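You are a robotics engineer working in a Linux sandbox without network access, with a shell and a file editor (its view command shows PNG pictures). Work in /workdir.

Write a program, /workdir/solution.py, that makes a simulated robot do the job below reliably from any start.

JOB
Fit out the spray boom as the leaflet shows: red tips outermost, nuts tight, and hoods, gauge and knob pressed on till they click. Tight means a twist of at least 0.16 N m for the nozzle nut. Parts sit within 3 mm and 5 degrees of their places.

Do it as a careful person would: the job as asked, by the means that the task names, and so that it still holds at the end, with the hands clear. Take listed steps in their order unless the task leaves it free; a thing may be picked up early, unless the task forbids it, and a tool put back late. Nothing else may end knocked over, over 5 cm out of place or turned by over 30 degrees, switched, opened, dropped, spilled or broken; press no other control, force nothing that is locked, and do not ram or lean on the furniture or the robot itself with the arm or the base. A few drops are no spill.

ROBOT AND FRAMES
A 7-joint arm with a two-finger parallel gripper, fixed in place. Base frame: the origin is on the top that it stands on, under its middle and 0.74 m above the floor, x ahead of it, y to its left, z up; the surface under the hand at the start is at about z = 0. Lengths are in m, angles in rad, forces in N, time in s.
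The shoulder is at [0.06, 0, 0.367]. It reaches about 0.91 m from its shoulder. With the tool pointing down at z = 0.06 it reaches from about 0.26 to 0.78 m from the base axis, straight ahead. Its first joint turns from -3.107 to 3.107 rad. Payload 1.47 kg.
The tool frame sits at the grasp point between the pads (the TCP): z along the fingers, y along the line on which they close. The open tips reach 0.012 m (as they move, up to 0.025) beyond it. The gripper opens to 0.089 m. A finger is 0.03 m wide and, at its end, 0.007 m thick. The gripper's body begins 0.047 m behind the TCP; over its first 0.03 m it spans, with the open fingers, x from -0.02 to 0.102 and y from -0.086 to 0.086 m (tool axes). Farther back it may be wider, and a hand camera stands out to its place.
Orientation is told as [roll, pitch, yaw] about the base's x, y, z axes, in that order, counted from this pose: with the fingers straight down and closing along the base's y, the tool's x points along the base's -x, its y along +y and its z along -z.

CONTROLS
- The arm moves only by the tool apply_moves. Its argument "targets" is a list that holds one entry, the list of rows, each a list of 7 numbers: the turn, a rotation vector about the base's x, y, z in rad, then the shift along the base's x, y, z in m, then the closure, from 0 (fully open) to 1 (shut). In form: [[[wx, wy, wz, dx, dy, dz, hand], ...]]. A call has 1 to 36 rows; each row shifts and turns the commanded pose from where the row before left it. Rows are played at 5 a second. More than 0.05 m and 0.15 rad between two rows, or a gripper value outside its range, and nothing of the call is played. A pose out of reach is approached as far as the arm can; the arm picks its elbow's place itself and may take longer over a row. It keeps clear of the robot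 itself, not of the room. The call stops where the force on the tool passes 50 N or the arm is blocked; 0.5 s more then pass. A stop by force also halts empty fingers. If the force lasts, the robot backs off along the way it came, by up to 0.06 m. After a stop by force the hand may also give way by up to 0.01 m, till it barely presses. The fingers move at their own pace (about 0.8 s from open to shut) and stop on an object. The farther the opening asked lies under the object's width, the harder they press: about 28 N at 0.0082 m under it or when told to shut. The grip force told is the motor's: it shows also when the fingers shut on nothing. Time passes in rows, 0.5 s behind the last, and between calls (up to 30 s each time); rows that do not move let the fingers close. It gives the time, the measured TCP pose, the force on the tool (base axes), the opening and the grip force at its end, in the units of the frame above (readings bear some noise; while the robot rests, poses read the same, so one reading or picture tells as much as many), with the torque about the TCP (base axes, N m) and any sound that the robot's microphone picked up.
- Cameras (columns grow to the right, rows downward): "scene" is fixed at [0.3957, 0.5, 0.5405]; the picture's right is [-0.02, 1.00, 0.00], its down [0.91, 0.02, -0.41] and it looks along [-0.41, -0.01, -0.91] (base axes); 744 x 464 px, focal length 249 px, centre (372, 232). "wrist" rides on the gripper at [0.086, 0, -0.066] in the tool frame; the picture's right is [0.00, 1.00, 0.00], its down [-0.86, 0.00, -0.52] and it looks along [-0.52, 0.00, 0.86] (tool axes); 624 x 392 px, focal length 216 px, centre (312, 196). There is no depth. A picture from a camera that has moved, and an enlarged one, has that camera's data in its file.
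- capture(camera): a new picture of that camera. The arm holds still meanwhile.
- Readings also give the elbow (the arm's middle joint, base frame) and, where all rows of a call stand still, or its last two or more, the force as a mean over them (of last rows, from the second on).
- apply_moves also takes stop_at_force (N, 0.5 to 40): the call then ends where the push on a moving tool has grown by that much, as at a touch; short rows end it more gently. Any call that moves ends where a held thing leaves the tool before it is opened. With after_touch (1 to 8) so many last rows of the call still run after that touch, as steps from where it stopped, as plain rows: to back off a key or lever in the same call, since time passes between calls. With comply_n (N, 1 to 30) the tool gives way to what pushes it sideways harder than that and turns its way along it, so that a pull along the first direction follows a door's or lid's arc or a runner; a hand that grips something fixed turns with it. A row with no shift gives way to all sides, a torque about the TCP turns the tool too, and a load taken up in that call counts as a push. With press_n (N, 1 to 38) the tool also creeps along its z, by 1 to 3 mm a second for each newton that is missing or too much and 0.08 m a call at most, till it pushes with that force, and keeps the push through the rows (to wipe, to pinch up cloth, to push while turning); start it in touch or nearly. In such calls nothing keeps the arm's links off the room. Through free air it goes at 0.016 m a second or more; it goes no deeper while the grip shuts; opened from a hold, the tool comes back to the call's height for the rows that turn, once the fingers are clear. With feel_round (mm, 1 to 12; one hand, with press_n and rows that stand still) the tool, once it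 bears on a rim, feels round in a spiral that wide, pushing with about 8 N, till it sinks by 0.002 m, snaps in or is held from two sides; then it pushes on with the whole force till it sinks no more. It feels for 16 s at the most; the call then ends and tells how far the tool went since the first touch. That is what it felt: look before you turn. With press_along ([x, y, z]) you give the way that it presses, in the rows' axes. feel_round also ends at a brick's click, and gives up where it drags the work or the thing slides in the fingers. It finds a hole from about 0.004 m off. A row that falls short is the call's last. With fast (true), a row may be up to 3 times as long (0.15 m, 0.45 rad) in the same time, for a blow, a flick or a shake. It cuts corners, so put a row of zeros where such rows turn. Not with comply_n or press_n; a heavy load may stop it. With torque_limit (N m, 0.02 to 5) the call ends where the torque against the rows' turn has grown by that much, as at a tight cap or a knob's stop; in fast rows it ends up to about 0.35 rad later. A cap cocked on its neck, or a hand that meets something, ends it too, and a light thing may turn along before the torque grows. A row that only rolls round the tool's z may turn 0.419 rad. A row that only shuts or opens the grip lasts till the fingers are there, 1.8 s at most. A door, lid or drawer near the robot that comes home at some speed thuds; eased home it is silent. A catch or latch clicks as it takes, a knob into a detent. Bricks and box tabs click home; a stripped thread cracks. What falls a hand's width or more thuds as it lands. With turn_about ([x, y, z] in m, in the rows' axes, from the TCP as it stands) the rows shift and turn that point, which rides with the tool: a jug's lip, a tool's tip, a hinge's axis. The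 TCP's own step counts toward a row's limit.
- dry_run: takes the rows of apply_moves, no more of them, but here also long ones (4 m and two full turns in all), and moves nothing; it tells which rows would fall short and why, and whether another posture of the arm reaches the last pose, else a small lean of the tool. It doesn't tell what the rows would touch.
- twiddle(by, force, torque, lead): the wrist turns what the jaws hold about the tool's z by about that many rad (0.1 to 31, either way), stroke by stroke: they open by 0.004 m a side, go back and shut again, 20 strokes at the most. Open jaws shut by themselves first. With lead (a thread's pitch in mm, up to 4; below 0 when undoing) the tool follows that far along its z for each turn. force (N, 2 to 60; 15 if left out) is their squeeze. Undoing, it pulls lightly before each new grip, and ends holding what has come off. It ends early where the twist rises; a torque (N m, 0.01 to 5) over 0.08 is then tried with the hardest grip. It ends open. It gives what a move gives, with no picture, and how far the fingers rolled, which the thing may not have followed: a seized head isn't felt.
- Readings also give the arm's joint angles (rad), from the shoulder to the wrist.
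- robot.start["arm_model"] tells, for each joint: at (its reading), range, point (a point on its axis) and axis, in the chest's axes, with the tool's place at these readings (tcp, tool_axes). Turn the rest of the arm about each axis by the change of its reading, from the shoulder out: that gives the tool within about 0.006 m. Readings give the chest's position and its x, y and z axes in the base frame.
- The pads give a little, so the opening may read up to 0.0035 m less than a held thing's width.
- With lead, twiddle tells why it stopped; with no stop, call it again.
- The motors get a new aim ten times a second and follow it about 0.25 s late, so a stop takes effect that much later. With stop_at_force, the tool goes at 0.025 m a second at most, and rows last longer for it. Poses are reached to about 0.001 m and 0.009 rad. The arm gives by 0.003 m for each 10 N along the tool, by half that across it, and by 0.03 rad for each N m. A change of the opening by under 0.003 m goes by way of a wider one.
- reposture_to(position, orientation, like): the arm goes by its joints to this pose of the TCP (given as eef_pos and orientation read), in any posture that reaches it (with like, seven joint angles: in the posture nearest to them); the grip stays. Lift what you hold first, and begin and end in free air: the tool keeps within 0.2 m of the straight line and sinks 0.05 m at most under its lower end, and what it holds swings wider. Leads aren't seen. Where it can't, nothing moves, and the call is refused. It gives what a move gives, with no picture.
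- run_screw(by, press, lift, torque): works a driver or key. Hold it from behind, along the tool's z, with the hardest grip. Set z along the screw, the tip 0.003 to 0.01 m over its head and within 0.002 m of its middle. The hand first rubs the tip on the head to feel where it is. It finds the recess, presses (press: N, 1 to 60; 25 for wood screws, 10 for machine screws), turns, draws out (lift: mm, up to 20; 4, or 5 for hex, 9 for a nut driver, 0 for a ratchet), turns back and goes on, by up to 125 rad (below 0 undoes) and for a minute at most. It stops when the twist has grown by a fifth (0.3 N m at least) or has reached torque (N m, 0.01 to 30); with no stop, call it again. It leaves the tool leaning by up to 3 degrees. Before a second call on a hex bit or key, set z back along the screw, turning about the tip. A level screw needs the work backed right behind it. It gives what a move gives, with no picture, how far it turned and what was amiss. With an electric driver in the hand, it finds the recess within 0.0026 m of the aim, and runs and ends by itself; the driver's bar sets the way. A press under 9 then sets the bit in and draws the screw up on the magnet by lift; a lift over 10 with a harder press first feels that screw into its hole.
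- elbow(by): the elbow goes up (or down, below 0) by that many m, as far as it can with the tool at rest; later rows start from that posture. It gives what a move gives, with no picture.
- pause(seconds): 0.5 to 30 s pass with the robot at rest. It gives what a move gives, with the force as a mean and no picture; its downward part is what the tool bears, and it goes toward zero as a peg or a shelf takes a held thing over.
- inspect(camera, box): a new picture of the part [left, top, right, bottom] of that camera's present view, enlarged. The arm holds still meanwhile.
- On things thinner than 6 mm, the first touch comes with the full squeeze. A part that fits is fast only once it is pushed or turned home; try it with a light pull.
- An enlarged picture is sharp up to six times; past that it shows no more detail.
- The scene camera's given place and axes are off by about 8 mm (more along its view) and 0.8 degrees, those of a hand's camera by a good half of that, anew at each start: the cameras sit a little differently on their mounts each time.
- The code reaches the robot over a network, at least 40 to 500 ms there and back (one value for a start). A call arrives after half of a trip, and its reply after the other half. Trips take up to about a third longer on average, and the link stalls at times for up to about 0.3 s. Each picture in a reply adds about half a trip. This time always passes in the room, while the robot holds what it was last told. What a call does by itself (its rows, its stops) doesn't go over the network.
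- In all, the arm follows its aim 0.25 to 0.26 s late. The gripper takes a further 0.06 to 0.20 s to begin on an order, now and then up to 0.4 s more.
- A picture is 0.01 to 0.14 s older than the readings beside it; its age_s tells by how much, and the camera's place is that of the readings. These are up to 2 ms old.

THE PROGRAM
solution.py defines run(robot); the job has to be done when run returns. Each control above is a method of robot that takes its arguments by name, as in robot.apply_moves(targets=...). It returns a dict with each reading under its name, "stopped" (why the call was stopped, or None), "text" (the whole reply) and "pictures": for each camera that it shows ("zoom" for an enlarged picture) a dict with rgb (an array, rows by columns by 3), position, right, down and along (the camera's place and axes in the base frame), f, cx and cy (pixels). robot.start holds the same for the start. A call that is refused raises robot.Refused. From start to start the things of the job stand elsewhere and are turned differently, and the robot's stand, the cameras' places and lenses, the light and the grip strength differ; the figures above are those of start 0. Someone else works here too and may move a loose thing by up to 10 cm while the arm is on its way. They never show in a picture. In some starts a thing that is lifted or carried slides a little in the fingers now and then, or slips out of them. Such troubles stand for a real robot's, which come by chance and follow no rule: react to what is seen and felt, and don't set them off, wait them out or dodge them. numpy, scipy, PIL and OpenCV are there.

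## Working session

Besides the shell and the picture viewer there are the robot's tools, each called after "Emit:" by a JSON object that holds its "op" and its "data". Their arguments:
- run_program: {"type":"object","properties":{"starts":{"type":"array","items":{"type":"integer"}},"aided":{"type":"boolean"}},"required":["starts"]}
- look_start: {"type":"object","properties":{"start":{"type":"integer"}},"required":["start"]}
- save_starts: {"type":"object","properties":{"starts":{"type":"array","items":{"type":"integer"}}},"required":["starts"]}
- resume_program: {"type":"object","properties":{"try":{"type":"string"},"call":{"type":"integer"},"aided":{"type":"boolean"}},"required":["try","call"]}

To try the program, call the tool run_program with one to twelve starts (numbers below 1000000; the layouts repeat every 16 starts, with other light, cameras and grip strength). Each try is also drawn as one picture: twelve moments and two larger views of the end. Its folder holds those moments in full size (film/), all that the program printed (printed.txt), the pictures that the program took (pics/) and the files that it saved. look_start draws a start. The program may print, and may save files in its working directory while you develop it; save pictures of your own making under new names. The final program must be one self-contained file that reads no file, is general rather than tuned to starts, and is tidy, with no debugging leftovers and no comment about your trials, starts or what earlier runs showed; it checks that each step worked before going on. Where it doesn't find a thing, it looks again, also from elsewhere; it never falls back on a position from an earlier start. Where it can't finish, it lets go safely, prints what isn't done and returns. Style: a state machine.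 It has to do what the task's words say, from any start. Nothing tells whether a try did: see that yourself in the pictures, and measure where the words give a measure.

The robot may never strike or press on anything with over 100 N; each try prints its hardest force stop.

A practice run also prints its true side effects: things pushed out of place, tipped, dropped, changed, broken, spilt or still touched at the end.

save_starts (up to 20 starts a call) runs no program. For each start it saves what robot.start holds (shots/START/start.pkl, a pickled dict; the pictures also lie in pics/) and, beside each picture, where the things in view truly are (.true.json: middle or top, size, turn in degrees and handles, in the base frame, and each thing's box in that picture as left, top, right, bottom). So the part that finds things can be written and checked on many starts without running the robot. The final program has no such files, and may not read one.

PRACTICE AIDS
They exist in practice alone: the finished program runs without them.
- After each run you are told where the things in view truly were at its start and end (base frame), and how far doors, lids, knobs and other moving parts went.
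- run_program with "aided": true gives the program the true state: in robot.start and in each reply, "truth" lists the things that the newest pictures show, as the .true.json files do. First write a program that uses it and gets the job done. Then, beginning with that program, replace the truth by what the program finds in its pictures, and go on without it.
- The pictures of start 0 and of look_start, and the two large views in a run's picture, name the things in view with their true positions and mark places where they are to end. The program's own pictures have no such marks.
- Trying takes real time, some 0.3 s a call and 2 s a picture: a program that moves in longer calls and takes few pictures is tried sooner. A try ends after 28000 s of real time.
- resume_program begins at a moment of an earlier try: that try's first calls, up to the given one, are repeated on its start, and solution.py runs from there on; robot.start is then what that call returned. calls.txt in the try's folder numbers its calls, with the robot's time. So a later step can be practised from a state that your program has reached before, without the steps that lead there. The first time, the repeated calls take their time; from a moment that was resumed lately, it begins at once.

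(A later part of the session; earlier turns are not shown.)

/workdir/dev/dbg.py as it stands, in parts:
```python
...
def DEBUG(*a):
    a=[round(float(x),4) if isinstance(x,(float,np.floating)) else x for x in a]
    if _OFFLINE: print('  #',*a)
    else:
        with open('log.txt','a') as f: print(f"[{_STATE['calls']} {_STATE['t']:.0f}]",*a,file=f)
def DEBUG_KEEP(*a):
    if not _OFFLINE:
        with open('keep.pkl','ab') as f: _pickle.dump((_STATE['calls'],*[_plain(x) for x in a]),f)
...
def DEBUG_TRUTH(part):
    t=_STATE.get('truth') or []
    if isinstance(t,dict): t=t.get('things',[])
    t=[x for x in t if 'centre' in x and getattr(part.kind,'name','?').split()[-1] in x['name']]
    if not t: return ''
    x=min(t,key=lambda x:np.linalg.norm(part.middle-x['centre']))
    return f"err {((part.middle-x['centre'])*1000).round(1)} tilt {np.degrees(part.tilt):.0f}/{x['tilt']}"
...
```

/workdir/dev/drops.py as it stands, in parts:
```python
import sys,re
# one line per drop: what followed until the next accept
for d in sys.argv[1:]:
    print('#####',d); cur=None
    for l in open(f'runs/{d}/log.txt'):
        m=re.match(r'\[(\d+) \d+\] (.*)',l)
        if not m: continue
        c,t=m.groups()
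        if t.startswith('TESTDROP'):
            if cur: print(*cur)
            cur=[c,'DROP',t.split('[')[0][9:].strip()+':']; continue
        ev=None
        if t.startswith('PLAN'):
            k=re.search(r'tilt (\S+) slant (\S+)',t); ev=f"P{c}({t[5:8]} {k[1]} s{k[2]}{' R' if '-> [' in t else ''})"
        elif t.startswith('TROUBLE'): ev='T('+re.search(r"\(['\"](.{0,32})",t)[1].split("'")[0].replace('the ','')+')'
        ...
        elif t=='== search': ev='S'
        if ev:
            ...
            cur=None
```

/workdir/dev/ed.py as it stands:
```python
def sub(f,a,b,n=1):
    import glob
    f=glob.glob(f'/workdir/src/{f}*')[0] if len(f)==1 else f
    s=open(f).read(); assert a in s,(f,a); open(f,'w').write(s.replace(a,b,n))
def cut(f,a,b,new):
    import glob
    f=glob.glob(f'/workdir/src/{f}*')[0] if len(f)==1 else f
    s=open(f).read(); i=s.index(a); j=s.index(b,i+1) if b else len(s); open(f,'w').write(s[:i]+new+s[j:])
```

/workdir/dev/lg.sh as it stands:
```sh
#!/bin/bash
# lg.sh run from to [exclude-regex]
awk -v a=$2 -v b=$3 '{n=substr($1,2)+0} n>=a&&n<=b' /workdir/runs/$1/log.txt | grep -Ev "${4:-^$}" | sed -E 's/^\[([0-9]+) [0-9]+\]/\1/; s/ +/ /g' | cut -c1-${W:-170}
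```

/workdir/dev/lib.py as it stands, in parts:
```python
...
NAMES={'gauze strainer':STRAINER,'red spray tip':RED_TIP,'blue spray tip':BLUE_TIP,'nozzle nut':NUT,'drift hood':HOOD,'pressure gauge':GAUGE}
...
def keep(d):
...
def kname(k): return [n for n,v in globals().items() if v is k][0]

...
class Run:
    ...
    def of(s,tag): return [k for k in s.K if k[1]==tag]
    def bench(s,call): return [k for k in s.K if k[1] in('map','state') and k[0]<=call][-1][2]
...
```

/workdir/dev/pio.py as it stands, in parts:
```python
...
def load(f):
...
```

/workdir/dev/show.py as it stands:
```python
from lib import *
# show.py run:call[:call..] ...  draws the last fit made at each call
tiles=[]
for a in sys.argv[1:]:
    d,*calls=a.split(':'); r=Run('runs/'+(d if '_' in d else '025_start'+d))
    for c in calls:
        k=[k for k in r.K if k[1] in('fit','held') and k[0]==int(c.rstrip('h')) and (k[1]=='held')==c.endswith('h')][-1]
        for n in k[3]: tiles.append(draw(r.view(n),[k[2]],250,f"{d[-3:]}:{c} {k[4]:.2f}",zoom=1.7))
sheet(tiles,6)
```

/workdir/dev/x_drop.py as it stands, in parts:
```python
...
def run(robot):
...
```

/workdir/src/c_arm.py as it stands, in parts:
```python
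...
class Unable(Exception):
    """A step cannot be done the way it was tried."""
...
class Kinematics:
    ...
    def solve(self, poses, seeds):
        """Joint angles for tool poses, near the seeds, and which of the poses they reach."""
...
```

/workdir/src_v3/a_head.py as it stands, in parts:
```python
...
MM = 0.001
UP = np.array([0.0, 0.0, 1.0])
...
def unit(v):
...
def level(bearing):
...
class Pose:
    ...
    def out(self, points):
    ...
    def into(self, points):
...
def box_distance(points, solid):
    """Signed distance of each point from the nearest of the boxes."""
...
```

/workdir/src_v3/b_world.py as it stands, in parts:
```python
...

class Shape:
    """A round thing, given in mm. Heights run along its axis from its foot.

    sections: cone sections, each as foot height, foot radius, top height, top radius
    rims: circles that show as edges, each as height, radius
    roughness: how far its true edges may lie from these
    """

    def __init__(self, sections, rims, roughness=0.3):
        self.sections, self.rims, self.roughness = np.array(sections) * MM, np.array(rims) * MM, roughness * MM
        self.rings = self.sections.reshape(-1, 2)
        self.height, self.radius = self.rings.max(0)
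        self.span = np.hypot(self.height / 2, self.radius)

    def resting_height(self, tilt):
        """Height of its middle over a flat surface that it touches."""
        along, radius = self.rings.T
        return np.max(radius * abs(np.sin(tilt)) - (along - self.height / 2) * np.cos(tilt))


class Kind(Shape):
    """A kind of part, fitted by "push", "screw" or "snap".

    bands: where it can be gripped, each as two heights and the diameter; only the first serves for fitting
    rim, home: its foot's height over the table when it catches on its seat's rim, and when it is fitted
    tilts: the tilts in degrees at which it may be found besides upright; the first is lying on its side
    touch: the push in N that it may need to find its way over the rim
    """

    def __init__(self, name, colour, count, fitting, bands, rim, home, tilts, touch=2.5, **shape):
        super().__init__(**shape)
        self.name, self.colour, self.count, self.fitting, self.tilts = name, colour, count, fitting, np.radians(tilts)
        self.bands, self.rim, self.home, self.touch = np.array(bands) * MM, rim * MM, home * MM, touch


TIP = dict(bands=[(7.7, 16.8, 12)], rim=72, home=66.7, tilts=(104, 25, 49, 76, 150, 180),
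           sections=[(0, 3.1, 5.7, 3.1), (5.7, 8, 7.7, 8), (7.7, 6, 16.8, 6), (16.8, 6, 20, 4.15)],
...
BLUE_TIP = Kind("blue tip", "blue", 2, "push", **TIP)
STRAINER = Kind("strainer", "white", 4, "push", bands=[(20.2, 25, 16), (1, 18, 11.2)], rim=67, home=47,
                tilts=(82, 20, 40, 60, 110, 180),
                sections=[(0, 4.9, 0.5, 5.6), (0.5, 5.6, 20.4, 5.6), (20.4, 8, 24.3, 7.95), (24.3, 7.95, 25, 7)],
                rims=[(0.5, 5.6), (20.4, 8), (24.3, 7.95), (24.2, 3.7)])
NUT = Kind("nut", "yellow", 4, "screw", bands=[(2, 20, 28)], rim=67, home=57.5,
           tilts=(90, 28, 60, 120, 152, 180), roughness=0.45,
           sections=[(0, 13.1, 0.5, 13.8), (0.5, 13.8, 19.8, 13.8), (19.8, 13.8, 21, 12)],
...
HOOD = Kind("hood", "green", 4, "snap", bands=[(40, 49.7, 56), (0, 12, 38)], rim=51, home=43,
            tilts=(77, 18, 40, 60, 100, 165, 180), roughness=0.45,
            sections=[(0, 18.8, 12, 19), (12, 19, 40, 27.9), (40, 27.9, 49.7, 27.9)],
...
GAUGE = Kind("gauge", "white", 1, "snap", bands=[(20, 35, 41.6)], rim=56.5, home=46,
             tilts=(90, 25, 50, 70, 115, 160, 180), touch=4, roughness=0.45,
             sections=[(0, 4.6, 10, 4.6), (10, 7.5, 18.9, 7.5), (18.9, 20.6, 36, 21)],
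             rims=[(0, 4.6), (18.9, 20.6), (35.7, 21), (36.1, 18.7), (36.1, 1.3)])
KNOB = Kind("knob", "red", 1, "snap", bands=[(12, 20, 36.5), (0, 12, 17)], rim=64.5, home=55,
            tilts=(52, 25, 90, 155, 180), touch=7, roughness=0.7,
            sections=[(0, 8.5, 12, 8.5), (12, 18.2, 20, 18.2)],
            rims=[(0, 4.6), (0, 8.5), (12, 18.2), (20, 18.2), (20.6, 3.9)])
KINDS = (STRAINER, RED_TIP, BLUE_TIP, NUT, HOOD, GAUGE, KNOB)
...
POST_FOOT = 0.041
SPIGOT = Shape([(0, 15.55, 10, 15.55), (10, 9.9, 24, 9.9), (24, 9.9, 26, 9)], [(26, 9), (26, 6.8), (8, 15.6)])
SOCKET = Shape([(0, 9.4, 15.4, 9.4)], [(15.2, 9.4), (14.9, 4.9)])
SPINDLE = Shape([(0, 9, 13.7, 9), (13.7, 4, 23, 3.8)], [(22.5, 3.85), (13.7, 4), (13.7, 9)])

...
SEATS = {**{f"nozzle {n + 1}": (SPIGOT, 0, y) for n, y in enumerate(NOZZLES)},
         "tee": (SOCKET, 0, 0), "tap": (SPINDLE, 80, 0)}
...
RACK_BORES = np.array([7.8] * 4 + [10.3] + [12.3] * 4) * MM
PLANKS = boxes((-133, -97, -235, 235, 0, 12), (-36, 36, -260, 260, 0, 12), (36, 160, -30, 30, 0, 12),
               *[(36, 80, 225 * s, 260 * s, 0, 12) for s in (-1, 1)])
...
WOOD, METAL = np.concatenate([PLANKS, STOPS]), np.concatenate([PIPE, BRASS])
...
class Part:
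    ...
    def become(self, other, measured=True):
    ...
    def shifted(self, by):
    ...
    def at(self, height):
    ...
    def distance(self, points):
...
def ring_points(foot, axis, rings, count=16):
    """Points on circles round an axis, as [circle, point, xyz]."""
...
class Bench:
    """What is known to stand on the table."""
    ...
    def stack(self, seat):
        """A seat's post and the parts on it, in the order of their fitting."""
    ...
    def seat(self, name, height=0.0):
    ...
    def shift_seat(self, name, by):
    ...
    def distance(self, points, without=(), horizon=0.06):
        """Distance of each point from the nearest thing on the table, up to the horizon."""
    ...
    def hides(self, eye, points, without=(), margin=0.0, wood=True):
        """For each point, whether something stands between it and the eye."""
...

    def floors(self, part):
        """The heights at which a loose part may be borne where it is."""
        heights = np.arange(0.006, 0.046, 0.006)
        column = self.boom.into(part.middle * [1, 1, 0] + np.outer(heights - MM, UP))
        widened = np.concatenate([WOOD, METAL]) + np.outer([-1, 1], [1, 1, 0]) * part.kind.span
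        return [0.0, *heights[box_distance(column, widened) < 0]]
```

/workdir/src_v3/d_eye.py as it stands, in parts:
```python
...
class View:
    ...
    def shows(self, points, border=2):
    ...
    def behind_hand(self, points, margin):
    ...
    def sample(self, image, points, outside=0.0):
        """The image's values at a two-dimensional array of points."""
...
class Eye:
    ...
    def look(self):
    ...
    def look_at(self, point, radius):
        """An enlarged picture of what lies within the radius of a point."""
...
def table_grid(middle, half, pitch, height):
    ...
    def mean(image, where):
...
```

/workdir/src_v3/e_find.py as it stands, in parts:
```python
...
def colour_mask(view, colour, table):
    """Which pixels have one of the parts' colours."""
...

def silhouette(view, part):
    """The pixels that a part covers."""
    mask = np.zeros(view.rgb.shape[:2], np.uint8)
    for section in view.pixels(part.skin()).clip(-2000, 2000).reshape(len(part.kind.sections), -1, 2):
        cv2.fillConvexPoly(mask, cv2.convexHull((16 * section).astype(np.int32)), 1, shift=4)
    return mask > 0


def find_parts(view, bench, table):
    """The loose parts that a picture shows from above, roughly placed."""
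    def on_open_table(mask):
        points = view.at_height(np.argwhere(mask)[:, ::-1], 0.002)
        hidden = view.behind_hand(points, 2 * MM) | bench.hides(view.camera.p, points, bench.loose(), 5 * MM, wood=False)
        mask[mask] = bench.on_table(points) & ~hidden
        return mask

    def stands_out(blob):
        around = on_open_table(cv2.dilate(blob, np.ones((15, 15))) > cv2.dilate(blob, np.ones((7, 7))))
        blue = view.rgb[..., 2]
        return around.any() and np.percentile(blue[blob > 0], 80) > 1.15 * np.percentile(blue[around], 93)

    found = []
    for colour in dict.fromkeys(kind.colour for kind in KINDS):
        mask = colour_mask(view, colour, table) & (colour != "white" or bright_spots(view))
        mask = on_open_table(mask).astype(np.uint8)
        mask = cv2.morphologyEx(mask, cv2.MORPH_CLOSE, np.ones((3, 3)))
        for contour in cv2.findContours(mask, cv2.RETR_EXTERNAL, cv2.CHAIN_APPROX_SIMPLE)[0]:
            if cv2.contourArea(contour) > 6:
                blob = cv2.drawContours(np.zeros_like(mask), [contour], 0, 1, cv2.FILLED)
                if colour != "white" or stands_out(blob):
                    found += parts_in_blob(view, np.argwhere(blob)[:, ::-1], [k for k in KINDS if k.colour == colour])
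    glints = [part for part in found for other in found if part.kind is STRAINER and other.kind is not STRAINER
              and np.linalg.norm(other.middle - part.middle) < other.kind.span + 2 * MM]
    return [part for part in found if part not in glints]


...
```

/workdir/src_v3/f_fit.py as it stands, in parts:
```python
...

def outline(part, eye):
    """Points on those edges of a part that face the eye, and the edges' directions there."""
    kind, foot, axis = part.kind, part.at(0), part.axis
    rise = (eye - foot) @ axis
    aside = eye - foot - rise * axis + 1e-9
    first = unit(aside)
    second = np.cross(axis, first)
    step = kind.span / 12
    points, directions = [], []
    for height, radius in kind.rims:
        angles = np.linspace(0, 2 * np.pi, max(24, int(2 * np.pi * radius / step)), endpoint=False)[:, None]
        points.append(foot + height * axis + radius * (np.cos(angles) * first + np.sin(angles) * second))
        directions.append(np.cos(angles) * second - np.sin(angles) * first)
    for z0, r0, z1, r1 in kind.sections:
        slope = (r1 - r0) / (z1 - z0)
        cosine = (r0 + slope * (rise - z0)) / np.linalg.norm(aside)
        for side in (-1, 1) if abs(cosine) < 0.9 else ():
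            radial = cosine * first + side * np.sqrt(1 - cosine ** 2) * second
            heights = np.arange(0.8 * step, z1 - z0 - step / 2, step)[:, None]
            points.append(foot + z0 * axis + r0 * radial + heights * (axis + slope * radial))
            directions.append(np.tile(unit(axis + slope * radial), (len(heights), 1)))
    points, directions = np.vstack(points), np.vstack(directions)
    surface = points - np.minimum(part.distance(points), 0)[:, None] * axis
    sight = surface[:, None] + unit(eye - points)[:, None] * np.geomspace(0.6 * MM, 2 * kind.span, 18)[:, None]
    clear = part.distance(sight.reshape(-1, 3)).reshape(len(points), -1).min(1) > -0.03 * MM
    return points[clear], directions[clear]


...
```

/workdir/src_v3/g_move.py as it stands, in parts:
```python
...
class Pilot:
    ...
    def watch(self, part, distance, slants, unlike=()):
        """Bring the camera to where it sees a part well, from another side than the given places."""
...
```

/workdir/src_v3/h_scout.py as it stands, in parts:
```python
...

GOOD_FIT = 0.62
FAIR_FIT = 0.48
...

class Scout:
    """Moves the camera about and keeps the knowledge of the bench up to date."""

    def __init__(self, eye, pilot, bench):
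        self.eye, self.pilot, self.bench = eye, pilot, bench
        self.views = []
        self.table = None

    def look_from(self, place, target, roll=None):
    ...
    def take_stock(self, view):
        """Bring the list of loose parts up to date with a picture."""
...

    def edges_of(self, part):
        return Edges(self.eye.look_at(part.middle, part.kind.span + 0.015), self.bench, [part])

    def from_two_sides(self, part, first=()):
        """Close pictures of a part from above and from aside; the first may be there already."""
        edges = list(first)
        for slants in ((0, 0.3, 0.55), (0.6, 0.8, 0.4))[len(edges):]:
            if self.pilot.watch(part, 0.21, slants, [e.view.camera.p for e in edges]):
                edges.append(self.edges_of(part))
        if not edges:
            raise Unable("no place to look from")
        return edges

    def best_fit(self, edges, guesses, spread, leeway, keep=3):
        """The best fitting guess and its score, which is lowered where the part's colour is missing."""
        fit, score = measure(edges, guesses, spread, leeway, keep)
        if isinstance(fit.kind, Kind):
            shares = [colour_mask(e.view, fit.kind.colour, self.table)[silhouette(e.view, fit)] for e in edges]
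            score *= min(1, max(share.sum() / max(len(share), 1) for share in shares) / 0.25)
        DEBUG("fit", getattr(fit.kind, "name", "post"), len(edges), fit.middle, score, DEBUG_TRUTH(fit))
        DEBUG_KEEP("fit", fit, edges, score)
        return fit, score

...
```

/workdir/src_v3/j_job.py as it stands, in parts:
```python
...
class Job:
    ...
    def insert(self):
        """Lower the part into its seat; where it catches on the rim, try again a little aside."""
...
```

```bash
cd /workdir && cd dev && python - <<'E'
from ed import *
cut('b','class Shape:','    def resting_height','''class Shape:
    """A round thing, given in mm. Heights run along its axis from its foot.

    sections: cone sections, each as foot height, foot radius, top height, top radius
    rims: circles that show as edges, each as height, radius
    coats: cone sections with their tones: 1 for the thing's colour, -1 for dark, 0 for anything
    roughness: how far its true edges may lie from these
    """
    colour = "white"

    def __init__(self, sections, rims, coats=None, roughness=0.3):
        self.sections, self.rims, self.roughness = np.array(sections) * MM, np.array(rims) * MM, roughness * MM
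        coats = dict.fromkeys(sections, 1) if coats is None else coats
        self.coats = [(np.reshape(section, (2, 2)) * MM, tone) for section, tone in coats.items()]
        self.rings = self.sections.reshape(-1, 2)
        self.height, self.radius = self.rings.max(0)
        self.span = np.hypot(self.height / 2, self.radius)

''')
sub('b','tilts: the tilts in degrees at which it may be found besides upright; the first is lying on its side','tilts: the tilts in degrees at which it lies on a flat surface')
sub('b','tilts=(104, 25, 49, 76, 150, 180)','tilts=[104]')
sub('b','''home=47,
                tilts=(82, 20, 40, 60, 110, 180),''','home=47, tilts=[84],')
sub('b','''rims=[(0.5, 5.6), (20.4, 8), (24.3, 7.95), (24.2, 3.7)])''','''rims=[(0.5, 5.6), (3, 5.6), (20.4, 8), (24.3, 7.95), (24.2, 3.7)],
                coats={(0.3, 5.6, 3, 5.6): 1, (3, 5.6, 20.4, 5.6): 0, (20.4, 8, 24.6, 7.9): 1, (24.2, 3.7, 24.2, 3.7): -1})''')
sub('b','''home=57.5,
           tilts=(90, 28, 60, 120, 152, 180),''','home=57.5, tilts=[90],')
sub('b','tilts=(77, 18, 40, 60, 100, 165, 180)','tilts=[77]')
sub('b','tilts=(90, 25, 50, 70, 115, 160, 180)','tilts=[49, 90]')
sub('b','''(36.1, 18.7), (36.1, 1.3)])''','''(36.1, 18.7), (36.1, 1.3)],
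             coats={(0, 4.6, 10, 4.6): -1, (10, 7.5, 18.9, 7.5): -1, (18.9, 20.6, 34, 21): -1, (34, 21, 36, 21): 0})''')
sub('b','tilts=(52, 25, 90, 155, 180)','tilts=[47, 90]')
cut('b','    def floors(self',None,'''    def highest_floor(self, part):
        """The greatest height at which a loose part may be borne where it is."""
        heights = np.arange(0.0, 0.051, 0.006)
        column = self.boom.into(part.middle * [1, 1, 0] + np.outer(heights - 5 * MM, UP))
        widened = np.concatenate([WOOD, METAL]) + np.outer([-1, 1], [1, 1, 0]) * (part.kind.span + 0.01)
        return heights[box_distance(column, widened) < 0].max(initial=0)
''')
cut('e','def silhouette','def find_parts','''def paint(view, part, coats):
    """A picture of a part's tones, the farther coats first."""
    rise = (view.camera.p - part.at(0)) @ part.axis
    picture = np.zeros(view.rgb.shape[:2], np.float32)
    for rings, tone in sorted(coats, key=lambda coat: -abs(coat[0][:, 0].mean() - rise)):
        pixels = view.pixels(ring_points(part.at(0), part.axis, rings, 32).reshape(-1, 3)).clip(-2000, 2000)
        cv2.fillConvexPoly(picture, cv2.convexHull((16 * pixels).astype(np.int32)), tone, shift=4)
    return picture


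def silhouette(view, part):
    """The pixels that a part covers."""
    return paint(view, part, [(rings, 1) for rings in part.kind.rings.reshape(-1, 2, 2)]) > 0


''')
cut('f','def outline',None,'''# What a part has more of than its background, as weights on the logarithms of red, green and blue.
TINTS = {"red": (1.3, -1.3, 0), "blue": (-1, 0, 1), "green": (-1.5, 1.5, 0), "yellow": (0, 1.2, -1.2), "white": (0, 0.3, 1.5)}


def outline(part, eye):
    """Points on those edges of a part that face the eye, and the edges' directions there."""
    kind, foot, axis = part.kind, part.at(0), part.axis
    rise = (eye - foot) @ axis
    aside = eye - foot - rise * axis + 1e-9
    first = unit(aside)
    second = np.cross(axis, first)
    step = kind.span / 12
    points, directions = [], []
    for height, radius in kind.rims:
        angles = np.linspace(0, 2 * np.pi, max(24, int(2 * np.pi * radius / step)), endpoint=False)[:, None]
        points.append(foot + height * axis + radius * (np.cos(angles) * first + np.sin(angles) * second))
        directions.append(np.cos(angles) * second - np.sin(angles) * first)
    for z0, r0, z1, r1 in kind.sections:
        slope = (r1 - r0) / (z1 - z0)
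        cosine = (r0 + slope * (rise - z0)) / np.linalg.norm(aside)
        for side in (-1, 1) if abs(cosine) < 0.9 else ():
            radial = cosine * first + side * np.sqrt(1 - cosine ** 2) * second
            heights = np.arange(0.8 * step, z1 - z0 - step / 2, step)[:, None]
            points.append(foot + z0 * axis + r0 * radial + heights * (axis + slope * radial))
            directions.append(np.tile(unit(axis + slope * radial), (len(heights), 1)))
    points, directions = np.vstack(points), np.vstack(directions)
    sunk = (part.distance(points) < -0.05 * MM) * (kind.height - (points - foot) @ axis)
    surface = points + np.outer(sunk * (sunk < MM), axis)
    sight = surface[:, None] + unit(eye - points)[:, None] * np.geomspace(0.6 * MM, 2 * kind.span, 18)[:, None]
    clear = part.distance(sight.reshape(-1, 3)).reshape(len(points), -1).min(1) > -0.03 * MM
    return points[clear], directions[clear]


class Edges:
    """The edges in a close picture of a part: those of any kind, and those where its colour begins."""

    def __init__(self, view, bench, part):
        self.view, self.bench, self.without = view, bench, [part]
        image = np.log(cv2.GaussianBlur(view.rgb.astype(np.float32), (0, 0), 1.1) + 25)
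        image = np.dstack([image, image @ np.float32(TINTS[part.kind.colour])])
        self.slopes = [cv2.Sobel(image, cv2.CV_32F, x, 1 - x, scale=1 / 8) for x in (1, 0)]
        x, y = (slope[..., :3] for slope in self.slopes)
        grain = np.stack([(x * x - y * y).sum(2), 2 * (x * y).sum(2)], 2) / ((x * x + y * y).sum(2) + 0.03 ** 2)[..., None]
        tint = np.stack([slope[..., 3] for slope in self.slopes], 2)
        size = np.linalg.norm(tint, axis=2, keepdims=True)
        grain = np.dstack([grain, tint * size / (size ** 2 + 0.03 ** 2)])
        self.grain = cv2.GaussianBlur(grain, (0, 0), 3) - 0.7 * cv2.GaussianBlur(grain, (0, 0), 9)

    def outline(self, part):
        """The outline's points, the normals in space and in the picture, and how the tone changes along these."""
        view = self.view
        points, directions = outline(part, view.camera.p)
        normals = unit(np.cross(directions, points - view.camera.p) + 1e-12)
        sides = points + np.array([-1, 1])[:, None, None] * 2 * part.kind.roughness * normals
        pixels, tones = view.pixels(sides), view.sample(paint(view, part, part.kind.coats), sides)
        return points, normals, unit(pixels[1] - pixels[0] + 1e-9), np.sign(np.round(tones[1] - tones[0]))

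    def sweep(self, part, shifts):
        """How well the part's outline lies on edges, for each of many shifts."""
        points, _, flat, change = self.outline(part)
        moves = self.view.pixels(part.middle + shifts) - self.view.pixels(part.middle)
        _, distinct, same_as = np.unique(np.round(moves / 3) @ [1, 1000], return_index=True, return_inverse=True)
        places = self.view.pixels(points).astype(np.float32) + moves[distinct].astype(np.float32)[:, None]
        grain = cv2.remap(self.grain, places, None, cv2.INTER_NEAREST).reshape(len(distinct), -1)
        x, y = flat.T
        pattern = np.stack([x * x - y * y, 2 * x * y, 2 * change * x, 2 * change * y], 1)
        return (grain @ pattern.astype(np.float32).ravel())[same_as] / len(points)

    def match(self, part, reach):
        """For each point of the outline: its normal, the way to the nearest edge, that edge's worth, and whether it shows."""
        view = self.view
        points, normals, flat, change = self.outline(part)
        lifted = points + 4 * MM * unit(view.camera.p - points)
        shown = view.shows(points) & ~view.behind_hand(points, 0) & ~self.bench.hides(view.camera.p, lifted, self.without)
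        offsets = np.linspace(-2.5 * reach, 2.5 * reach, 41)
        x, y = (view.sample(slope, points[:, None] + offsets[:, None] * normals[:, None]) for slope in self.slopes)
        nx, ny = flat.T[:, :, None, None]
        over, along = x * nx + y * ny, x * ny - y * nx
        of_any_kind = np.linalg.norm(over[..., :3], axis=2) - 1.5 * np.linalg.norm(along[..., :3], axis=2)
        of_colour = change[:, None] * over[..., 3] - 1.5 * abs(along[..., 3])
        strength = np.maximum(np.where(change[:, None], of_colour, of_any_kind), 0)
        peak = (strength[:, 1:-1] >= strength[:, :-2]) & (strength[:, 1:-1] > strength[:, 2:])
        worth = (strength ** 2 / (strength ** 2 + 0.022 ** 2) * np.exp(-0.5 * (offsets / reach) ** 2))[:, 1:-1] * peak
        return points, normals, offsets[1 + worth.argmax(1)], worth.max(1) * shown, shown


def refine(edges, guess, freedom):
    """Move a guessed part onto the edges of the pictures. Gives the part and its score, from 0 to 1.

    The rows of freedom are the shifts and turns (m, rad) by which the guess may well be wrong.
    """
    part, amounts = guess, np.zeros(len(freedom))
    for reach in guess.kind.roughness + guess.kind.span * np.array([0.08, 0.06, 0.04, 0.02, 0.01, 0, 0, 0]):
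        points, normals, offsets, worth, shown = map(np.concatenate, zip(*(e.match(part, reach) for e in edges)))
        slopes = np.hstack([normals, np.cross(points - part.middle, normals)]) @ freedom.T
        weighted = slopes.T * worth ** 2 / (1.5 * reach) ** 2
        amounts += np.linalg.solve(weighted @ slopes + np.eye(len(freedom)), weighted @ offsets - amounts)
        shift, spin = (amounts @ freedom).reshape(2, 3)
        part = Part(guess.kind, guess.middle + shift, Rot.from_rotvec(spin).apply(guess.axis))
    return part, worth.mean() / max(shown.mean(), 0.5)


def freedom(sideways, upward, tilt):
    return np.diag([sideways * MM, sideways * MM, upward * MM, tilt, tilt, 0.15])


def measure(edges, guesses, leeway, spread, lifts=(0,), keep=3):
    """Slide each guess sideways by up to the spread and up by the lifts, refine the most likely ones, and give the best."""
    ranked = []
    for guess in guesses:
        shifts = np.vstack([table_grid((0, 0), spread, guess.kind.span / 15, lift).reshape(-1, 3) for lift in lifts])
        scores = sum(e.sweep(guess, shifts) for e in edges)
        ranked.append((scores.max(), guess.shifted(shifts[scores.argmax()])))
    ranked.sort(key=lambda entry: -entry[0])
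    return max((refine(edges, guess, leeway) for _, guess in ranked[:keep]), key=lambda fit: fit[1])


def resting_guesses(kind, place, tilts):
    """The ways in which a part of this kind may lie on the table at a place."""
    for tilt in tilts:
        middle = np.array([*place[:2], kind.resting_height(tilt)])
        for bearing in np.linspace(0, 2 * np.pi, max(1, round(26 * np.sin(tilt))), endpoint=False):
            yield Part(kind, middle, np.cos(tilt) * UP + np.sin(tilt) * level(bearing))
''')
E
cat > cases.py <<'E'
from lib import *
# collects measuring cases from aided runs
def cases(d):
    r=Run(d); L={}; st=None; n=0; out=[]; states=[]
    for l in open(d+'/log.txt'):
        w=l.split('] ',1)[-1]
        if w.startswith('== '): st=w[3:].strip()
        if w.startswith('fit '): states.append(st)
    F=r.of('fit'); assert len(F)==len(states)
    groups={}
    for k,s in zip(F,states): groups.setdefault((k[0],s,tuple(k[3])),[]).append(k)
    for k in r.of('held'): groups[(k[0],'held',tuple(k[3]))]=[k]
    for (call,s,views),ks in groups.items():
        if s=='align': continue
        best=max(ks,key=lambda k:k[4]); kind=ks[0][2].kind
        T=[x for n in views for x in r.view(n).truth if 'centre' in x and NAMES.get(x['name'],KNOB if 'knob' in x['name'] else None) is kind]
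        T=[x for x in T if np.linalg.norm((best[2].middle-x['centre'])[:2])<.02]
        t=min(T,key=lambda x:np.linalg.norm(best[2].middle-x['centre'])) if T else None
        out.append(dict(d=d,call=call,state=s,views=views,kind=kname(kind),old=(best[2].middle,best[2].axis,best[4]),first=ks[0][2].middle,truth=t and (np.array(t['centre']),t['tilt']),
            guess=(ks[0][5].middle,ks[0][5].axis) if s=='held' and len(ks[0])>5 else None))
    return out
if __name__=='__main__':
    C=[c for d in sorted(glob.glob('runs/01[78]_*')+glob.glob('runs/02[5-9]_*')+glob.glob('runs/03*')) if os.path.exists(d+'/keep.pkl') for c in cases(d)]
    pickle.dump(C,open('dev/cases.pkl','wb'))
    import collections; print(collections.Counter((c['state'],c['truth'] is not None) for c in C))
E
cd ..; time python dev/cases.py
```

```text
Counter({('examine', True): 409, ('approach', True): 386, ('held', True): 309, ('check', True): 287, ('survey', False): 132, ('inspect', True): 61, ('examine', False): 45, ('approach', False): 45, ('examine_seat', True): 28, ('check', False): 23, ('held', False): 23, ('inspect', False): 11, ('examine_seat', False): 11})
real	0m24.950s
user	0m20.291s
sys	0m1.977s
```

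```bash
cd /workdir/dev && python - <<'E'
from ed import *
cut('h','GOOD_FIT =','class Scout','''GOOD_FIT = 0.66
FAIR_FIT = 0.48
RESTING = freedom(3, 0.01, 1e-4)    # on a level surface
ANYHOW = freedom(3, 2, 0.15)
ALL_TILTS = np.radians(np.arange(0, 181, 20))


''')
cut('h','    def edges_of','    def from_two_sides','''    def edges_of(self, part):
        return Edges(self.eye.look_at(part.middle, part.kind.span + 0.015), self.bench, part)

''')
cut('h','    def best_fit',None,'''    def best_fit(self, edges, *search):
        """The best fitting guess and its score, which is lowered where the part's colour is missing."""
        fit, score = measure(edges, *search)
        coloured = [colour_mask(e.view, fit.kind.colour, self.table)[paint(e.view, fit, fit.kind.coats) > 0] for e in edges]
        score *= min(1, 4 * max((pixels.mean() for pixels in coloured if len(pixels)), default=1))
        DEBUG("fit", getattr(fit.kind, "name", "post"), len(edges), fit.middle, score, DEBUG_TRUTH(fit))
        DEBUG_KEEP("fit", fit, edges, score)
        return fit, score

    def likeliest(self, edges, searches):
        """Go through searches till one fits well. A later one has more ways to fit by chance, so it has to fit better."""
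        found = []
        for search in searches:
            found.append(self.best_fit(edges, *search))
            if found[-1][1] > GOOD_FIT:
                break
        return found[np.argmax([score - 0.035 * rank for rank, (_, score) in enumerate(found)])]

    def loose_searches(self, part):
        """A loose part stands, lies or leans; or else it is the other kind of that colour."""
        floor = self.bench.highest_floor(part)
        for kind in sorted((kind for kind in KINDS if kind.colour == part.kind.colour), key=lambda kind: kind is not part.kind):
            for tilts in ([0, np.pi], kind.tilts):
                yield resting_guesses(kind, part.middle, tilts), RESTING, 0.014, (0, PLANK_TOP) if floor else (0,)
            yield resting_guesses(kind, part.middle, ALL_TILTS), ANYHOW, 0.014, np.arange(0, floor + 0.003, 0.002), 8

    def seat_searches(self, part):
        """A part on its seat is in line with it, or perched."""
        kind, place = part.kind, self.bench.seat(part.seat)
        lifts = np.arange(kind.home, 0.083, 0.0015)
        yield resting_guesses(kind, place, [0]), freedom(1, 3, 0.01), 0.002, lifts
        yield resting_guesses(kind, place, ALL_TILTS[:4]), ANYHOW, 0.008, lifts, 8

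    def study(self, part):
        """Measure how a loose part stands or lies; tells whether it is there."""
        if not self.pilot.watch(part, 0.21, (0, 0.3, 0.55, 0.8)):
            raise Unable("no place to look from")
        self.take_stock(self.eye.look())
        if part not in self.bench.parts:
            return False
        fit, score = self.likeliest(self.from_two_sides(part, [self.edges_of(part)]), self.loose_searches(part))
        if score > FAIR_FIT:
            part.become(fit, measured=fit.kind is part.kind)
        return score > FAIR_FIT

    def study_on_seat(self, part):
        """Measure how a part sits or is perched on its seat; tells whether it is there."""
        fit, score = self.likeliest(self.from_two_sides(part), self.seat_searches(part))
        if score > FAIR_FIT:
            part.become(fit)
        return score > FAIR_FIT

    def confirm(self, part, leeway, lifts=(0,)):
        """Measure a part anew from where the camera is; tells whether it is as thought."""
        fit, score = self.best_fit([self.edges_of(part)], [part], leeway, 0.002, lifts)
        if score > FAIR_FIT:
            part.become(fit)
        return score > FAIR_FIT

    def measure_seat(self, seat):
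        """Correct a seat's place by the uppermost thing on it."""
        top = self.bench.stack(seat)[-1]
        fit, score = self.best_fit(self.from_two_sides(top), [top], RESTING, 0.002)
        DEBUG("seat", seat, (fit.middle - top.middle) * 1000)
        if score > FAIR_FIT:
            self.bench.shift_seat(seat, fit.middle - top.middle)
        return score > FAIR_FIT
''')
sub('b','[(26, 9), (26, 6.8), (8, 15.6)])','[(26, 9), (26, 6.8), (8, 15.6)], {})')
sub('b','[(15.2, 9.4), (14.9, 4.9)])','[(15.2, 9.4), (14.9, 4.9)], {})')
sub('b','(13.7, 4), (13.7, 9)])','(13.7, 4), (13.7, 9)], {})')
sub('b','PLANKS = boxes','PLANK_TOP = 0.012\nPLANKS = boxes')
E
cat > ev.py <<'E'
from lib import *
import lib,collections,multiprocessing as mp
lib.DEBUG=lambda *a:0
cv2.setNumThreads(1)
RUNS={}
def one(c):
    if c['d'] not in RUNS: RUNS[c['d']]=Run(c['d'])
    r=RUNS[c['d']]; B0=r.bench(max(c['call'],r.of('map')[0][0])); kind=getattr(lib,c['kind']); rng=np.random.default_rng(c['call'])
    B=Bench(); B.boom,B.leaflet=B0.boom,B0.leaflet; m,ax,_=c['old']
    B.parts=[p for p in B0.parts if not ((p.seat is None and p.kind.colour==kind.colour or p.kind is kind) and np.linalg.norm((p.middle-m)[:2])<.03)]
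    S=Scout(None,None,B); S.table=r.table; st=c['state']; t=time.time(); scores=[]
    bf=S.best_fit
    def best_fit(*a):
        f=bf(*a); scores.append(round(f[1],2)); return f
    S.best_fit=best_fit
    part=Part(kind,m,ax)
    if st in('check','examine_seat','inspect'): part.seat=min(SEATS,key=lambda s:np.linalg.norm((B.seat(s)-m)[:2])); B.parts=[p for p in B.parts]; 
    if part.seat:
        B.parts=[Part(p.kind,np.r_[r.B.seat(p.seat)[:2],p.middle[2]],p.axis,p.seat) if p.seat else p for p in B.parts]
    E=[Edges(r.view(n),B,part) for n in c['views']]
    if st=='examine':
        part.middle=m+rng.normal(0,.003,3); fit,s=S.likeliest(E,S.loose_searches(part))
    elif st=='examine_seat': fit,s=S.likeliest(E,S.seat_searches(part))
    elif st in('check','inspect'): fit,s=S.best_fit(E,[Part(kind,B.seat(part.seat,kind.home+kind.height/2))],freedom(.3,2,.01),.001,np.arange(0,kind.rim-kind.home+.002,.001))
    elif st=='survey': fit,s=S.best_fit(E,[part],RESTING,.002)
    elif st=='approach':
        if c['truth'] and c['truth'][1]==0 and c['truth'][0][2]<kind.height/2+.002: part=Part(kind,np.r_[c['truth'][0][:2],kind.height/2])
        fit,s=S.best_fit(E,[part],RESTING,.002)
    elif st=='held':
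        g=Part(kind,*c['guess']); fit,s=lib.fit_in_hand(E[0],g); scores.append(round(s,2))
    return dict(c,new=(fit.middle,fit.axis,s),newkind=kname(fit.kind),scores=scores,time=time.time()-t)
def tilt(a): return np.degrees(np.arccos(np.clip(a[2],-1,1)))
if __name__=='__main__':
    C=pickle.load(open('dev/cases.pkl','rb')); C=[c for c in C if eval(sys.argv[1],dict(c,np=np,tilt=tilt))]
    with mp.Pool(2) as p: R=p.map(one,C,4)
    pickle.dump(R,open('/tmp/ev.pkl','wb')); G=collections.defaultdict(list)
    for c in R: G[c['state'],c['kind']].append(c)
    for g,L in G.items():
        T=[c for c in L if c['truth']]; line=f"{g[0][:12]:12} {g[1]:8} n={len(L):3} t={np.mean([c['time'] for c in L]):.1f}"
        for w in('old','new'):
            e=[np.linalg.norm(c[w][0]-c['truth'][0])*1e3 for c in T] or [0]
            line+=f" | {w} score {np.percentile([c[w][2] for c in L],[0,10,50]).round(2)} err {np.percentile(e,[50,90,100]).round(1)}"
        print(line)
    for c in R:
        if c['new'][2]<.5 or c['truth'] and (np.linalg.norm(c['new'][0]-c['truth'][0])>.0018 or abs(tilt(c['new'][1])-c['truth'][1])>5):
            print(c['d'][5:],c['call'],c['state'],c['kind'],len(c['views']),list(map(float,c['scores'])),*((((c['new'][0]-c['truth'][0])*1e3).round(1),round(tilt(c['new'][1])),c['truth'][1]) if c['truth'] else ()))
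E
cd ..; export OMP_NUM_THREADS=1 OPENBLAS_NUM_THREADS=1; time timeout 570 python dev/ev.py "state in ('examine','examine_seat','survey')"
```

```text
real	9m30.015s
user	0m0.462s
sys	0m0.078s
```

```bash
cd /workdir; pkill -f ev.py; export OMP_NUM_THREADS=1 OPENBLAS_NUM_THREADS=1; cat > /tmp/p.py <<'E'
import sys; sys.path.insert(0,'dev')
from ev import *
import cProfile,pstats
C=pickle.load(open('dev/cases.pkl','rb')); C=[c for c in C if c['state']=='examine' and '128' in c['d']][:8]
def go():
    for c in C:
        x=one(c); print(c['call'],c['kind'],x['scores'],round(x['time'],1),c['truth'] and ((x['new'][0]-c['truth'][0])*1e3).round(1))
cProfile.run('go()','/tmp/p'); pstats.Stats('/tmp/p').sort_stats('tottime').print_stats(8)
E
timeout 300 python /tmp/p.py | cut -c1-150
```

```text
83 STRAINER [np.float64(0.57), np.float64(0.22), np.float64(0.61), np.float64(0.12), np.float64(0.27), np.float64(0.2)] 5.1 [ 0.4 -0.4 -0.5]
90 STRAINER [np.float64(0.55), np.float64(0.14), np.float64(0.59), np.float64(0.17), np.float64(0.26), np.float64(0.36)] 6.2 [-0.3  0.4 -0.5]
97 STRAINER [np.float64(0.54), np.float64(0.18), np.float64(0.58), np.float64(0.12), np.float64(0.16), np.float64(0.2)] 4.6 [-0.2  0.1 -0.5]
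104 STRAINER [np.float64(0.6), np.float64(0.19), np.float64(0.59), np.float64(0.1), np.float64(0.13), np.float64(0.13)] 5.1 [ 0.3  0.4 -0.5]
111 NUT [np.float64(0.69)] 0.3 [ 0.1 -0.4 -0.5]
139 STRAINER [np.float64(0.3), np.float64(0.46), np.float64(0.42), np.float64(0.17), np.float64(0.17), np.float64(0.19)] 6.2 [-0.2 -0.4  0.1]
210 STRAINER [np.float64(0.32), np.float64(0.48), np.float64(0.55), np.float64(0.14), np.float64(0.17), np.float64(0.19)] 6.3 [ 0.9 -0.3  1.7]
260 STRAINER [np.float64(0.23), np.float64(0.49), np.float64(0.49), np.float64(0.19), np.float64(0.24), np.float64(0.19)] 6.8 [ 0.2 -0.7  0.1]
Tue Dec 22 19:10:36 2026    /tmp/p

         15825531 function calls (15800399 primitive calls) in 40.662 seconds

   Ordered by: internal time
   List reduced from 370 to 8 due to restriction <8>

   ncalls  tottime  percall  cumtime  percall filename:lineno(function)
     5324    7.461    0.001   23.510    0.004 /workdir/src/f_fit.py:62(sweep)
   622755    4.797    0.000    4.797    0.000 {method 'reduce' of 'numpy.ufunc' objects}
    19480    3.736    0.000    3.736    0.000 {remap}
    16606    3.719    0.000    5.942    0.000 /workdir/src/b_world.py:151(round_distance)
     8268    2.512    0.000   11.499    0.001 /workdir/src/f_fit.py:9(outline)
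    14720    1.387    0.000    3.588    0.000 /workdir/src/a_head.py:93(boxes_hide)
    74718    1.106    0.000    1.673    0.000 /workdir/src/d_eye.py:25(pixels)
```

```bash
cd /workdir; export OMP_NUM_THREADS=1 OPENBLAS_NUM_THREADS=1; cat > dev/rims.py <<'E'
from ev import *
C=pickle.load(open('dev/cases.pkl','rb')); C=[c for c in C if eval(sys.argv[1],dict(c,np=np,tilt=tilt))]
C=C[::max(1,len(C)//int(sys.argv[2]))]
G=collections.defaultdict(list); sc=collections.defaultdict(list)
for c in C:
    if c['d'] not in RUNS: RUNS[c['d']]=Run(c['d'])
    r=RUNS[c['d']]; kind=getattr(lib,c['kind']); m,ax,_=c['old']; B0=r.bench(max(c['call'],r.of('map')[0][0]))
    B=Bench(); B.boom,B.leaflet=B0.boom,B0.leaflet; B.parts=[p for p in B0.parts if not (p.kind is kind and np.linalg.norm((p.middle-m)[:2])<.03)]
    part=Part(kind,m,ax); E=[Edges(r.view(n),B,part) for n in c['views']]
    fit,s=measure(E,[part],RESTING if part.tilt<.01 else ANYHOW,.002); sc[c['kind']].append(s)
    for e in E:
        p,n,o,w,sh=e.match(fit,.0005); ch=e.outline(fit)[3]; w0=e.match(fit,kind.roughness)[3]
        h=(p-fit.at(0))@fit.axis; rv=p-fit.at(0)-np.outer(h,fit.axis); rad=np.linalg.norm(rv,axis=1)
        for i in np.flatnonzero(sh):
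            rim=np.linalg.norm(kind.rims-[h[i],rad[i]],axis=1)
            key=('rim',*(kind.rims[rim.argmin()]*1e3).round(1).tolist()) if rim.min()<1e-6 else ('side',int(np.searchsorted(kind.sections[:,2],h[i])))
            G[c['kind'],key,int(abs(ch[i]))].append((n[i]@fit.axis,n[i]@rv[i]/rad[i],o[i],w[i],w0[i]))
for k in sorted(G,key=str):
    a=np.array(G[k]); A=a[:,:2]*a[:,3:4]; d=np.linalg.solve(A.T@A+np.eye(2),A.T@(a[:,2]*a[:,3]))*1e3
    if len(a)>len(sc[k[0]])*4: print(*k,'n',len(a)//len(sc[k[0]]),'worth %.2f'%a[:,4].mean(),'dh,dr',d.round(2))
print({k:np.percentile(v,[0,10,50]).round(2) for k,v in sc.items()})
E
python dev/rims.py "state=='examine' and old[2]>.58 and tilt(old[1])<4" 150; python dev/rims.py "state in('examine','approach') and old[2]>.58 and tilt(old[1])>70 and truth and np.linalg.norm(old[0]-truth[0])<.0012 and kind in('STRAINER','RED_TIP')" 50;  python dev/rims.py "state=='check' and kind=='STRAINER'" 30
```

```text
BLUE_TIP ('rim', 20.0, 1.8) 0 n 48 worth 0.93 dh,dr [0.1  0.02]
BLUE_TIP ('rim', 20.0, 4.2) 0 n 38 worth 0.86 dh,dr [0.03 0.03]
BLUE_TIP ('rim', 20.0, 4.2) 1 n 9 worth 0.83 dh,dr [-0.02  0.1 ]
BLUE_TIP ('rim', 5.7, 8.0) 1 n 25 worth 0.66 dh,dr [-0.37 -0.01]
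BLUE_TIP ('rim', 7.7, 8.0) 0 n 15 worth 0.44 dh,dr [0.14 0.16]
BLUE_TIP ('rim', 7.7, 8.0) 1 n 65 worth 0.71 dh,dr [-0.44  0.18]
BLUE_TIP ('side', 2) 0 n 11 worth 0.87 dh,dr [-0.    0.04]
BLUE_TIP ('side', 2) 1 n 4 worth 0.63 dh,dr [-0.   -0.16]
GAUGE ('rim', 18.9, 20.6) 1 n 25 worth 0.87 dh,dr [-0.16 -0.04]
GAUGE ('rim', 35.7, 21.0) 0 n 98 worth 0.88 dh,dr [ 0.08 -0.02]
GAUGE ('rim', 35.7, 21.0) 1 n 15 worth 0.91 dh,dr [-0.39 -0.07]
GAUGE ('rim', 36.1, 1.3) 0 n 48 worth 0.90 dh,dr [ 0.09 -0.01]
GAUGE ('rim', 36.1, 18.7) 0 n 100 worth 0.86 dh,dr [0.12 0.09]
GAUGE ('side', 2) 0 n 9 worth 0.72 dh,dr [-0.    0.01]
GAUGE ('side', 2) 1 n 4 worth 0.76 dh,dr [ 0.   -0.13]
HOOD ('rim', 0.0, 18.8) 1 n 16 worth 0.68 dh,dr [0.16 0.09]
HOOD ('rim', 49.7, 25.6) 0 n 98 worth 0.93 dh,dr [ 0.12 -0.05]
HOOD ('rim', 49.7, 27.9) 0 n 19 worth 0.88 dh,dr [-0.09 -0.05]
HOOD ('rim', 49.7, 27.9) 1 n 88 worth 0.91 dh,dr [-0.01  0.01]
HOOD ('side', 1) 0 n 4 worth 0.50 dh,dr [-0.01  0.02]
HOOD ('side', 1) 1 n 11 worth 0.64 dh,dr [-0.06  0.19]
KNOB ('rim', 12.0, 18.2) 1 n 31 worth 0.60 dh,dr [ 0.19 -0.01]
KNOB ('rim', 20.0, 18.2) 0 n 21 worth 0.62 dh,dr [0.12 0.12]
KNOB ('rim', 20.0, 18.2) 1 n 110 worth 0.60 dh,dr [ 0.27 -0.12]
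KNOB ('rim', 20.6, 3.9) 0 n 48 worth 0.94 dh,dr [ 0.09 -0.03]
KNOB ('side', 1) 1 n 8 worth 0.59 dh,dr [-0.   -0.05]
NUT ('rim', 0.5, 13.8) 1 n 29 worth 0.64 dh,dr [0.41 0.08]
NUT ('rim', 19.8, 13.8) 0 n 21 worth 0.74 dh,dr [0.14 0.11]
NUT ('rim', 19.8, 13.8) 1 n 99 worth 0.68 dh,dr [-0.2   0.09]
NUT ('rim', 20.3, 6.2) 0 n 54 worth 0.83 dh,dr [ 0.06 -0.05]
NUT ('side', 1) 1 n 26 worth 0.71 dh,dr [0.   0.13]
RED_TIP ('rim', 20.0, 1.8) 0 n 48 worth 0.92 dh,dr [0.06 0.02]
RED_TIP ('rim', 20.0, 4.2) 0 n 38 worth 0.84 dh,dr [0.04 0.07]
RED_TIP ('rim', 20.0, 4.2) 1 n 9 worth 0.79 dh,dr [0.03 0.03]
RED_TIP ('rim', 5.7, 8.0) 1 n 25 worth 0.67 dh,dr [-0.53 -0.08]
RED_TIP ('rim', 7.7, 8.0) 0 n 14 worth 0.43 dh,dr [0.15 0.13]
RED_TIP ('rim', 7.7, 8.0) 1 n 64 worth 0.74 dh,dr [-0.5   0.15]
RED_TIP ('side', 2) 0 n 12 worth 0.84 dh,dr [0.   0.04]
STRAINER ('rim', 0.5, 5.6) 0 n 4 worth 0.81 dh,dr [0.1  0.06]
STRAINER ('rim', 0.5, 5.6) 1 n 10 worth 0.71 dh,dr [0.36 0.06]
STRAINER ('rim', 20.4, 8.0) 1 n 25 worth 0.71 dh,dr [0.14 0.24]
STRAINER ('rim', 24.2, 3.7) 1 n 48 worth 0.77 dh,dr [-0.18 -0.06]
STRAINER ('rim', 24.3, 8.0) 0 n 15 worth 0.22 dh,dr [-0.07  0.18]
STRAINER ('rim', 24.3, 8.0) 1 n 65 worth 0.52 dh,dr [-0.03  0.3 ]
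STRAINER ('rim', 3.0, 5.6) 0 n 5 worth 0.70 dh,dr [-0.07  0.06]
STRAINER ('rim', 3.0, 5.6) 1 n 9 worth 0.43 dh,dr [ 0.05 -0.  ]
STRAINER ('side', 1) 0 n 16 worth 0.66 dh,dr [-0.    0.05]
STRAINER ('side', 2) 1 n 4 worth 0.53 dh,dr [0.   0.29]
{'STRAINER': array([0.54, 0.56, 0.6 ]), 'RED_TIP': array([0.7 , 0.73, 0.78]), 'BLUE_TIP': array([0.71, 0.73, 0.77]), 'NUT': array([0.57, 0.63, 0.73]), 'HOOD': array([0.8 , 0.84, 0.87]), 'GAUGE': array([0.77, 0.84, 0.88]), 'KNOB': array([0.65, 0.66, 0.68])}
RED_TIP ('rim', 0.0, 3.1) 0 n 7 worth 0.47 dh,dr [ 0.06 -0.38]
RED_TIP ('rim', 0.0, 3.1) 1 n 21 worth 0.45 dh,dr [ 0.1  -0.29]
RED_TIP ('rim', 20.0, 1.8) 0 n 12 worth 0.79 dh,dr [ 0.   -0.01]
RED_TIP ('rim', 20.0, 4.2) 0 n 5 worth 0.71 dh,dr [ 0.02 -0.06]
RED_TIP ('rim', 20.0, 4.2) 1 n 19 worth 0.80 dh,dr [ 0.07 -0.05]
RED_TIP ('rim', 5.7, 8.0) 0 n 18 worth 0.47 dh,dr [-0.09  0.01]
RED_TIP ('rim', 5.7, 8.0) 1 n 32 worth 0.68 dh,dr [-0.1   0.02]
RED_TIP ('rim', 7.7, 8.0) 0 n 22 worth 0.56 dh,dr [ 0.08 -0.04]
RED_TIP ('rim', 7.7, 8.0) 1 n 20 worth 0.73 dh,dr [-0.09  0.01]
RED_TIP ('side', 0) 1 n 8 worth 0.64 dh,dr [-0.    0.09]
RED_TIP ('side', 2) 1 n 19 worth 0.70 dh,dr [ 0.  -0.1]
RED_TIP ('side', 3) 1 n 6 worth 0.74 dh,dr [-0.03 -0.06]
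STRAINER ('rim', 0.5, 5.6) 1 n 19 worth 0.70 dh,dr [-0.15 -0.07]
STRAINER ('rim', 20.4, 8.0) 0 n 4 worth 0.18 dh,dr [-0.01 -0.18]
STRAINER ('rim', 20.4, 8.0) 1 n 29 worth 0.75 dh,dr [0.   0.14]
STRAINER ('rim', 24.2, 3.7) 0 n 4 worth 0.30 dh,dr [0.1  0.04]
STRAINER ('rim', 24.2, 3.7) 1 n 24 worth 0.42 dh,dr [ 0.11 -0.06]
STRAINER ('rim', 24.3, 8.0) 0 n 15 worth 0.11 dh,dr [0.2 0. ]
STRAINER ('rim', 24.3, 8.0) 1 n 26 worth 0.58 dh,dr [-0.05  0.16]
STRAINER ('rim', 3.0, 5.6) 0 n 5 worth 0.56 dh,dr [0.21 0.03]
STRAINER ('rim', 3.0, 5.6) 1 n 16 worth 0.66 dh,dr [0.07 0.07]
STRAINER ('side', 1) 0 n 38 worth 0.84 dh,dr [0.   0.05]
STRAINER ('side', 2) 1 n 6 worth 0.55 dh,dr [0.   0.29]
{'RED_TIP': array([0.57, 0.59, 0.66]), 'STRAINER': array([0.5 , 0.51, 0.62])}
STRAINER ('rim', 20.4, 8.0) 1 n 20 worth 0.85 dh,dr [0.22 0.19]
STRAINER ('rim', 24.2, 3.7) 1 n 24 worth 0.73 dh,dr [-0.12 -0.15]
STRAINER ('rim', 24.3, 8.0) 0 n 14 worth 0.14 dh,dr [0.55 0.32]
STRAINER ('rim', 24.3, 8.0) 1 n 25 worth 0.65 dh,dr [-0.14  0.24]
{'STRAINER': array([0.39, 0.49, 0.64])}
```

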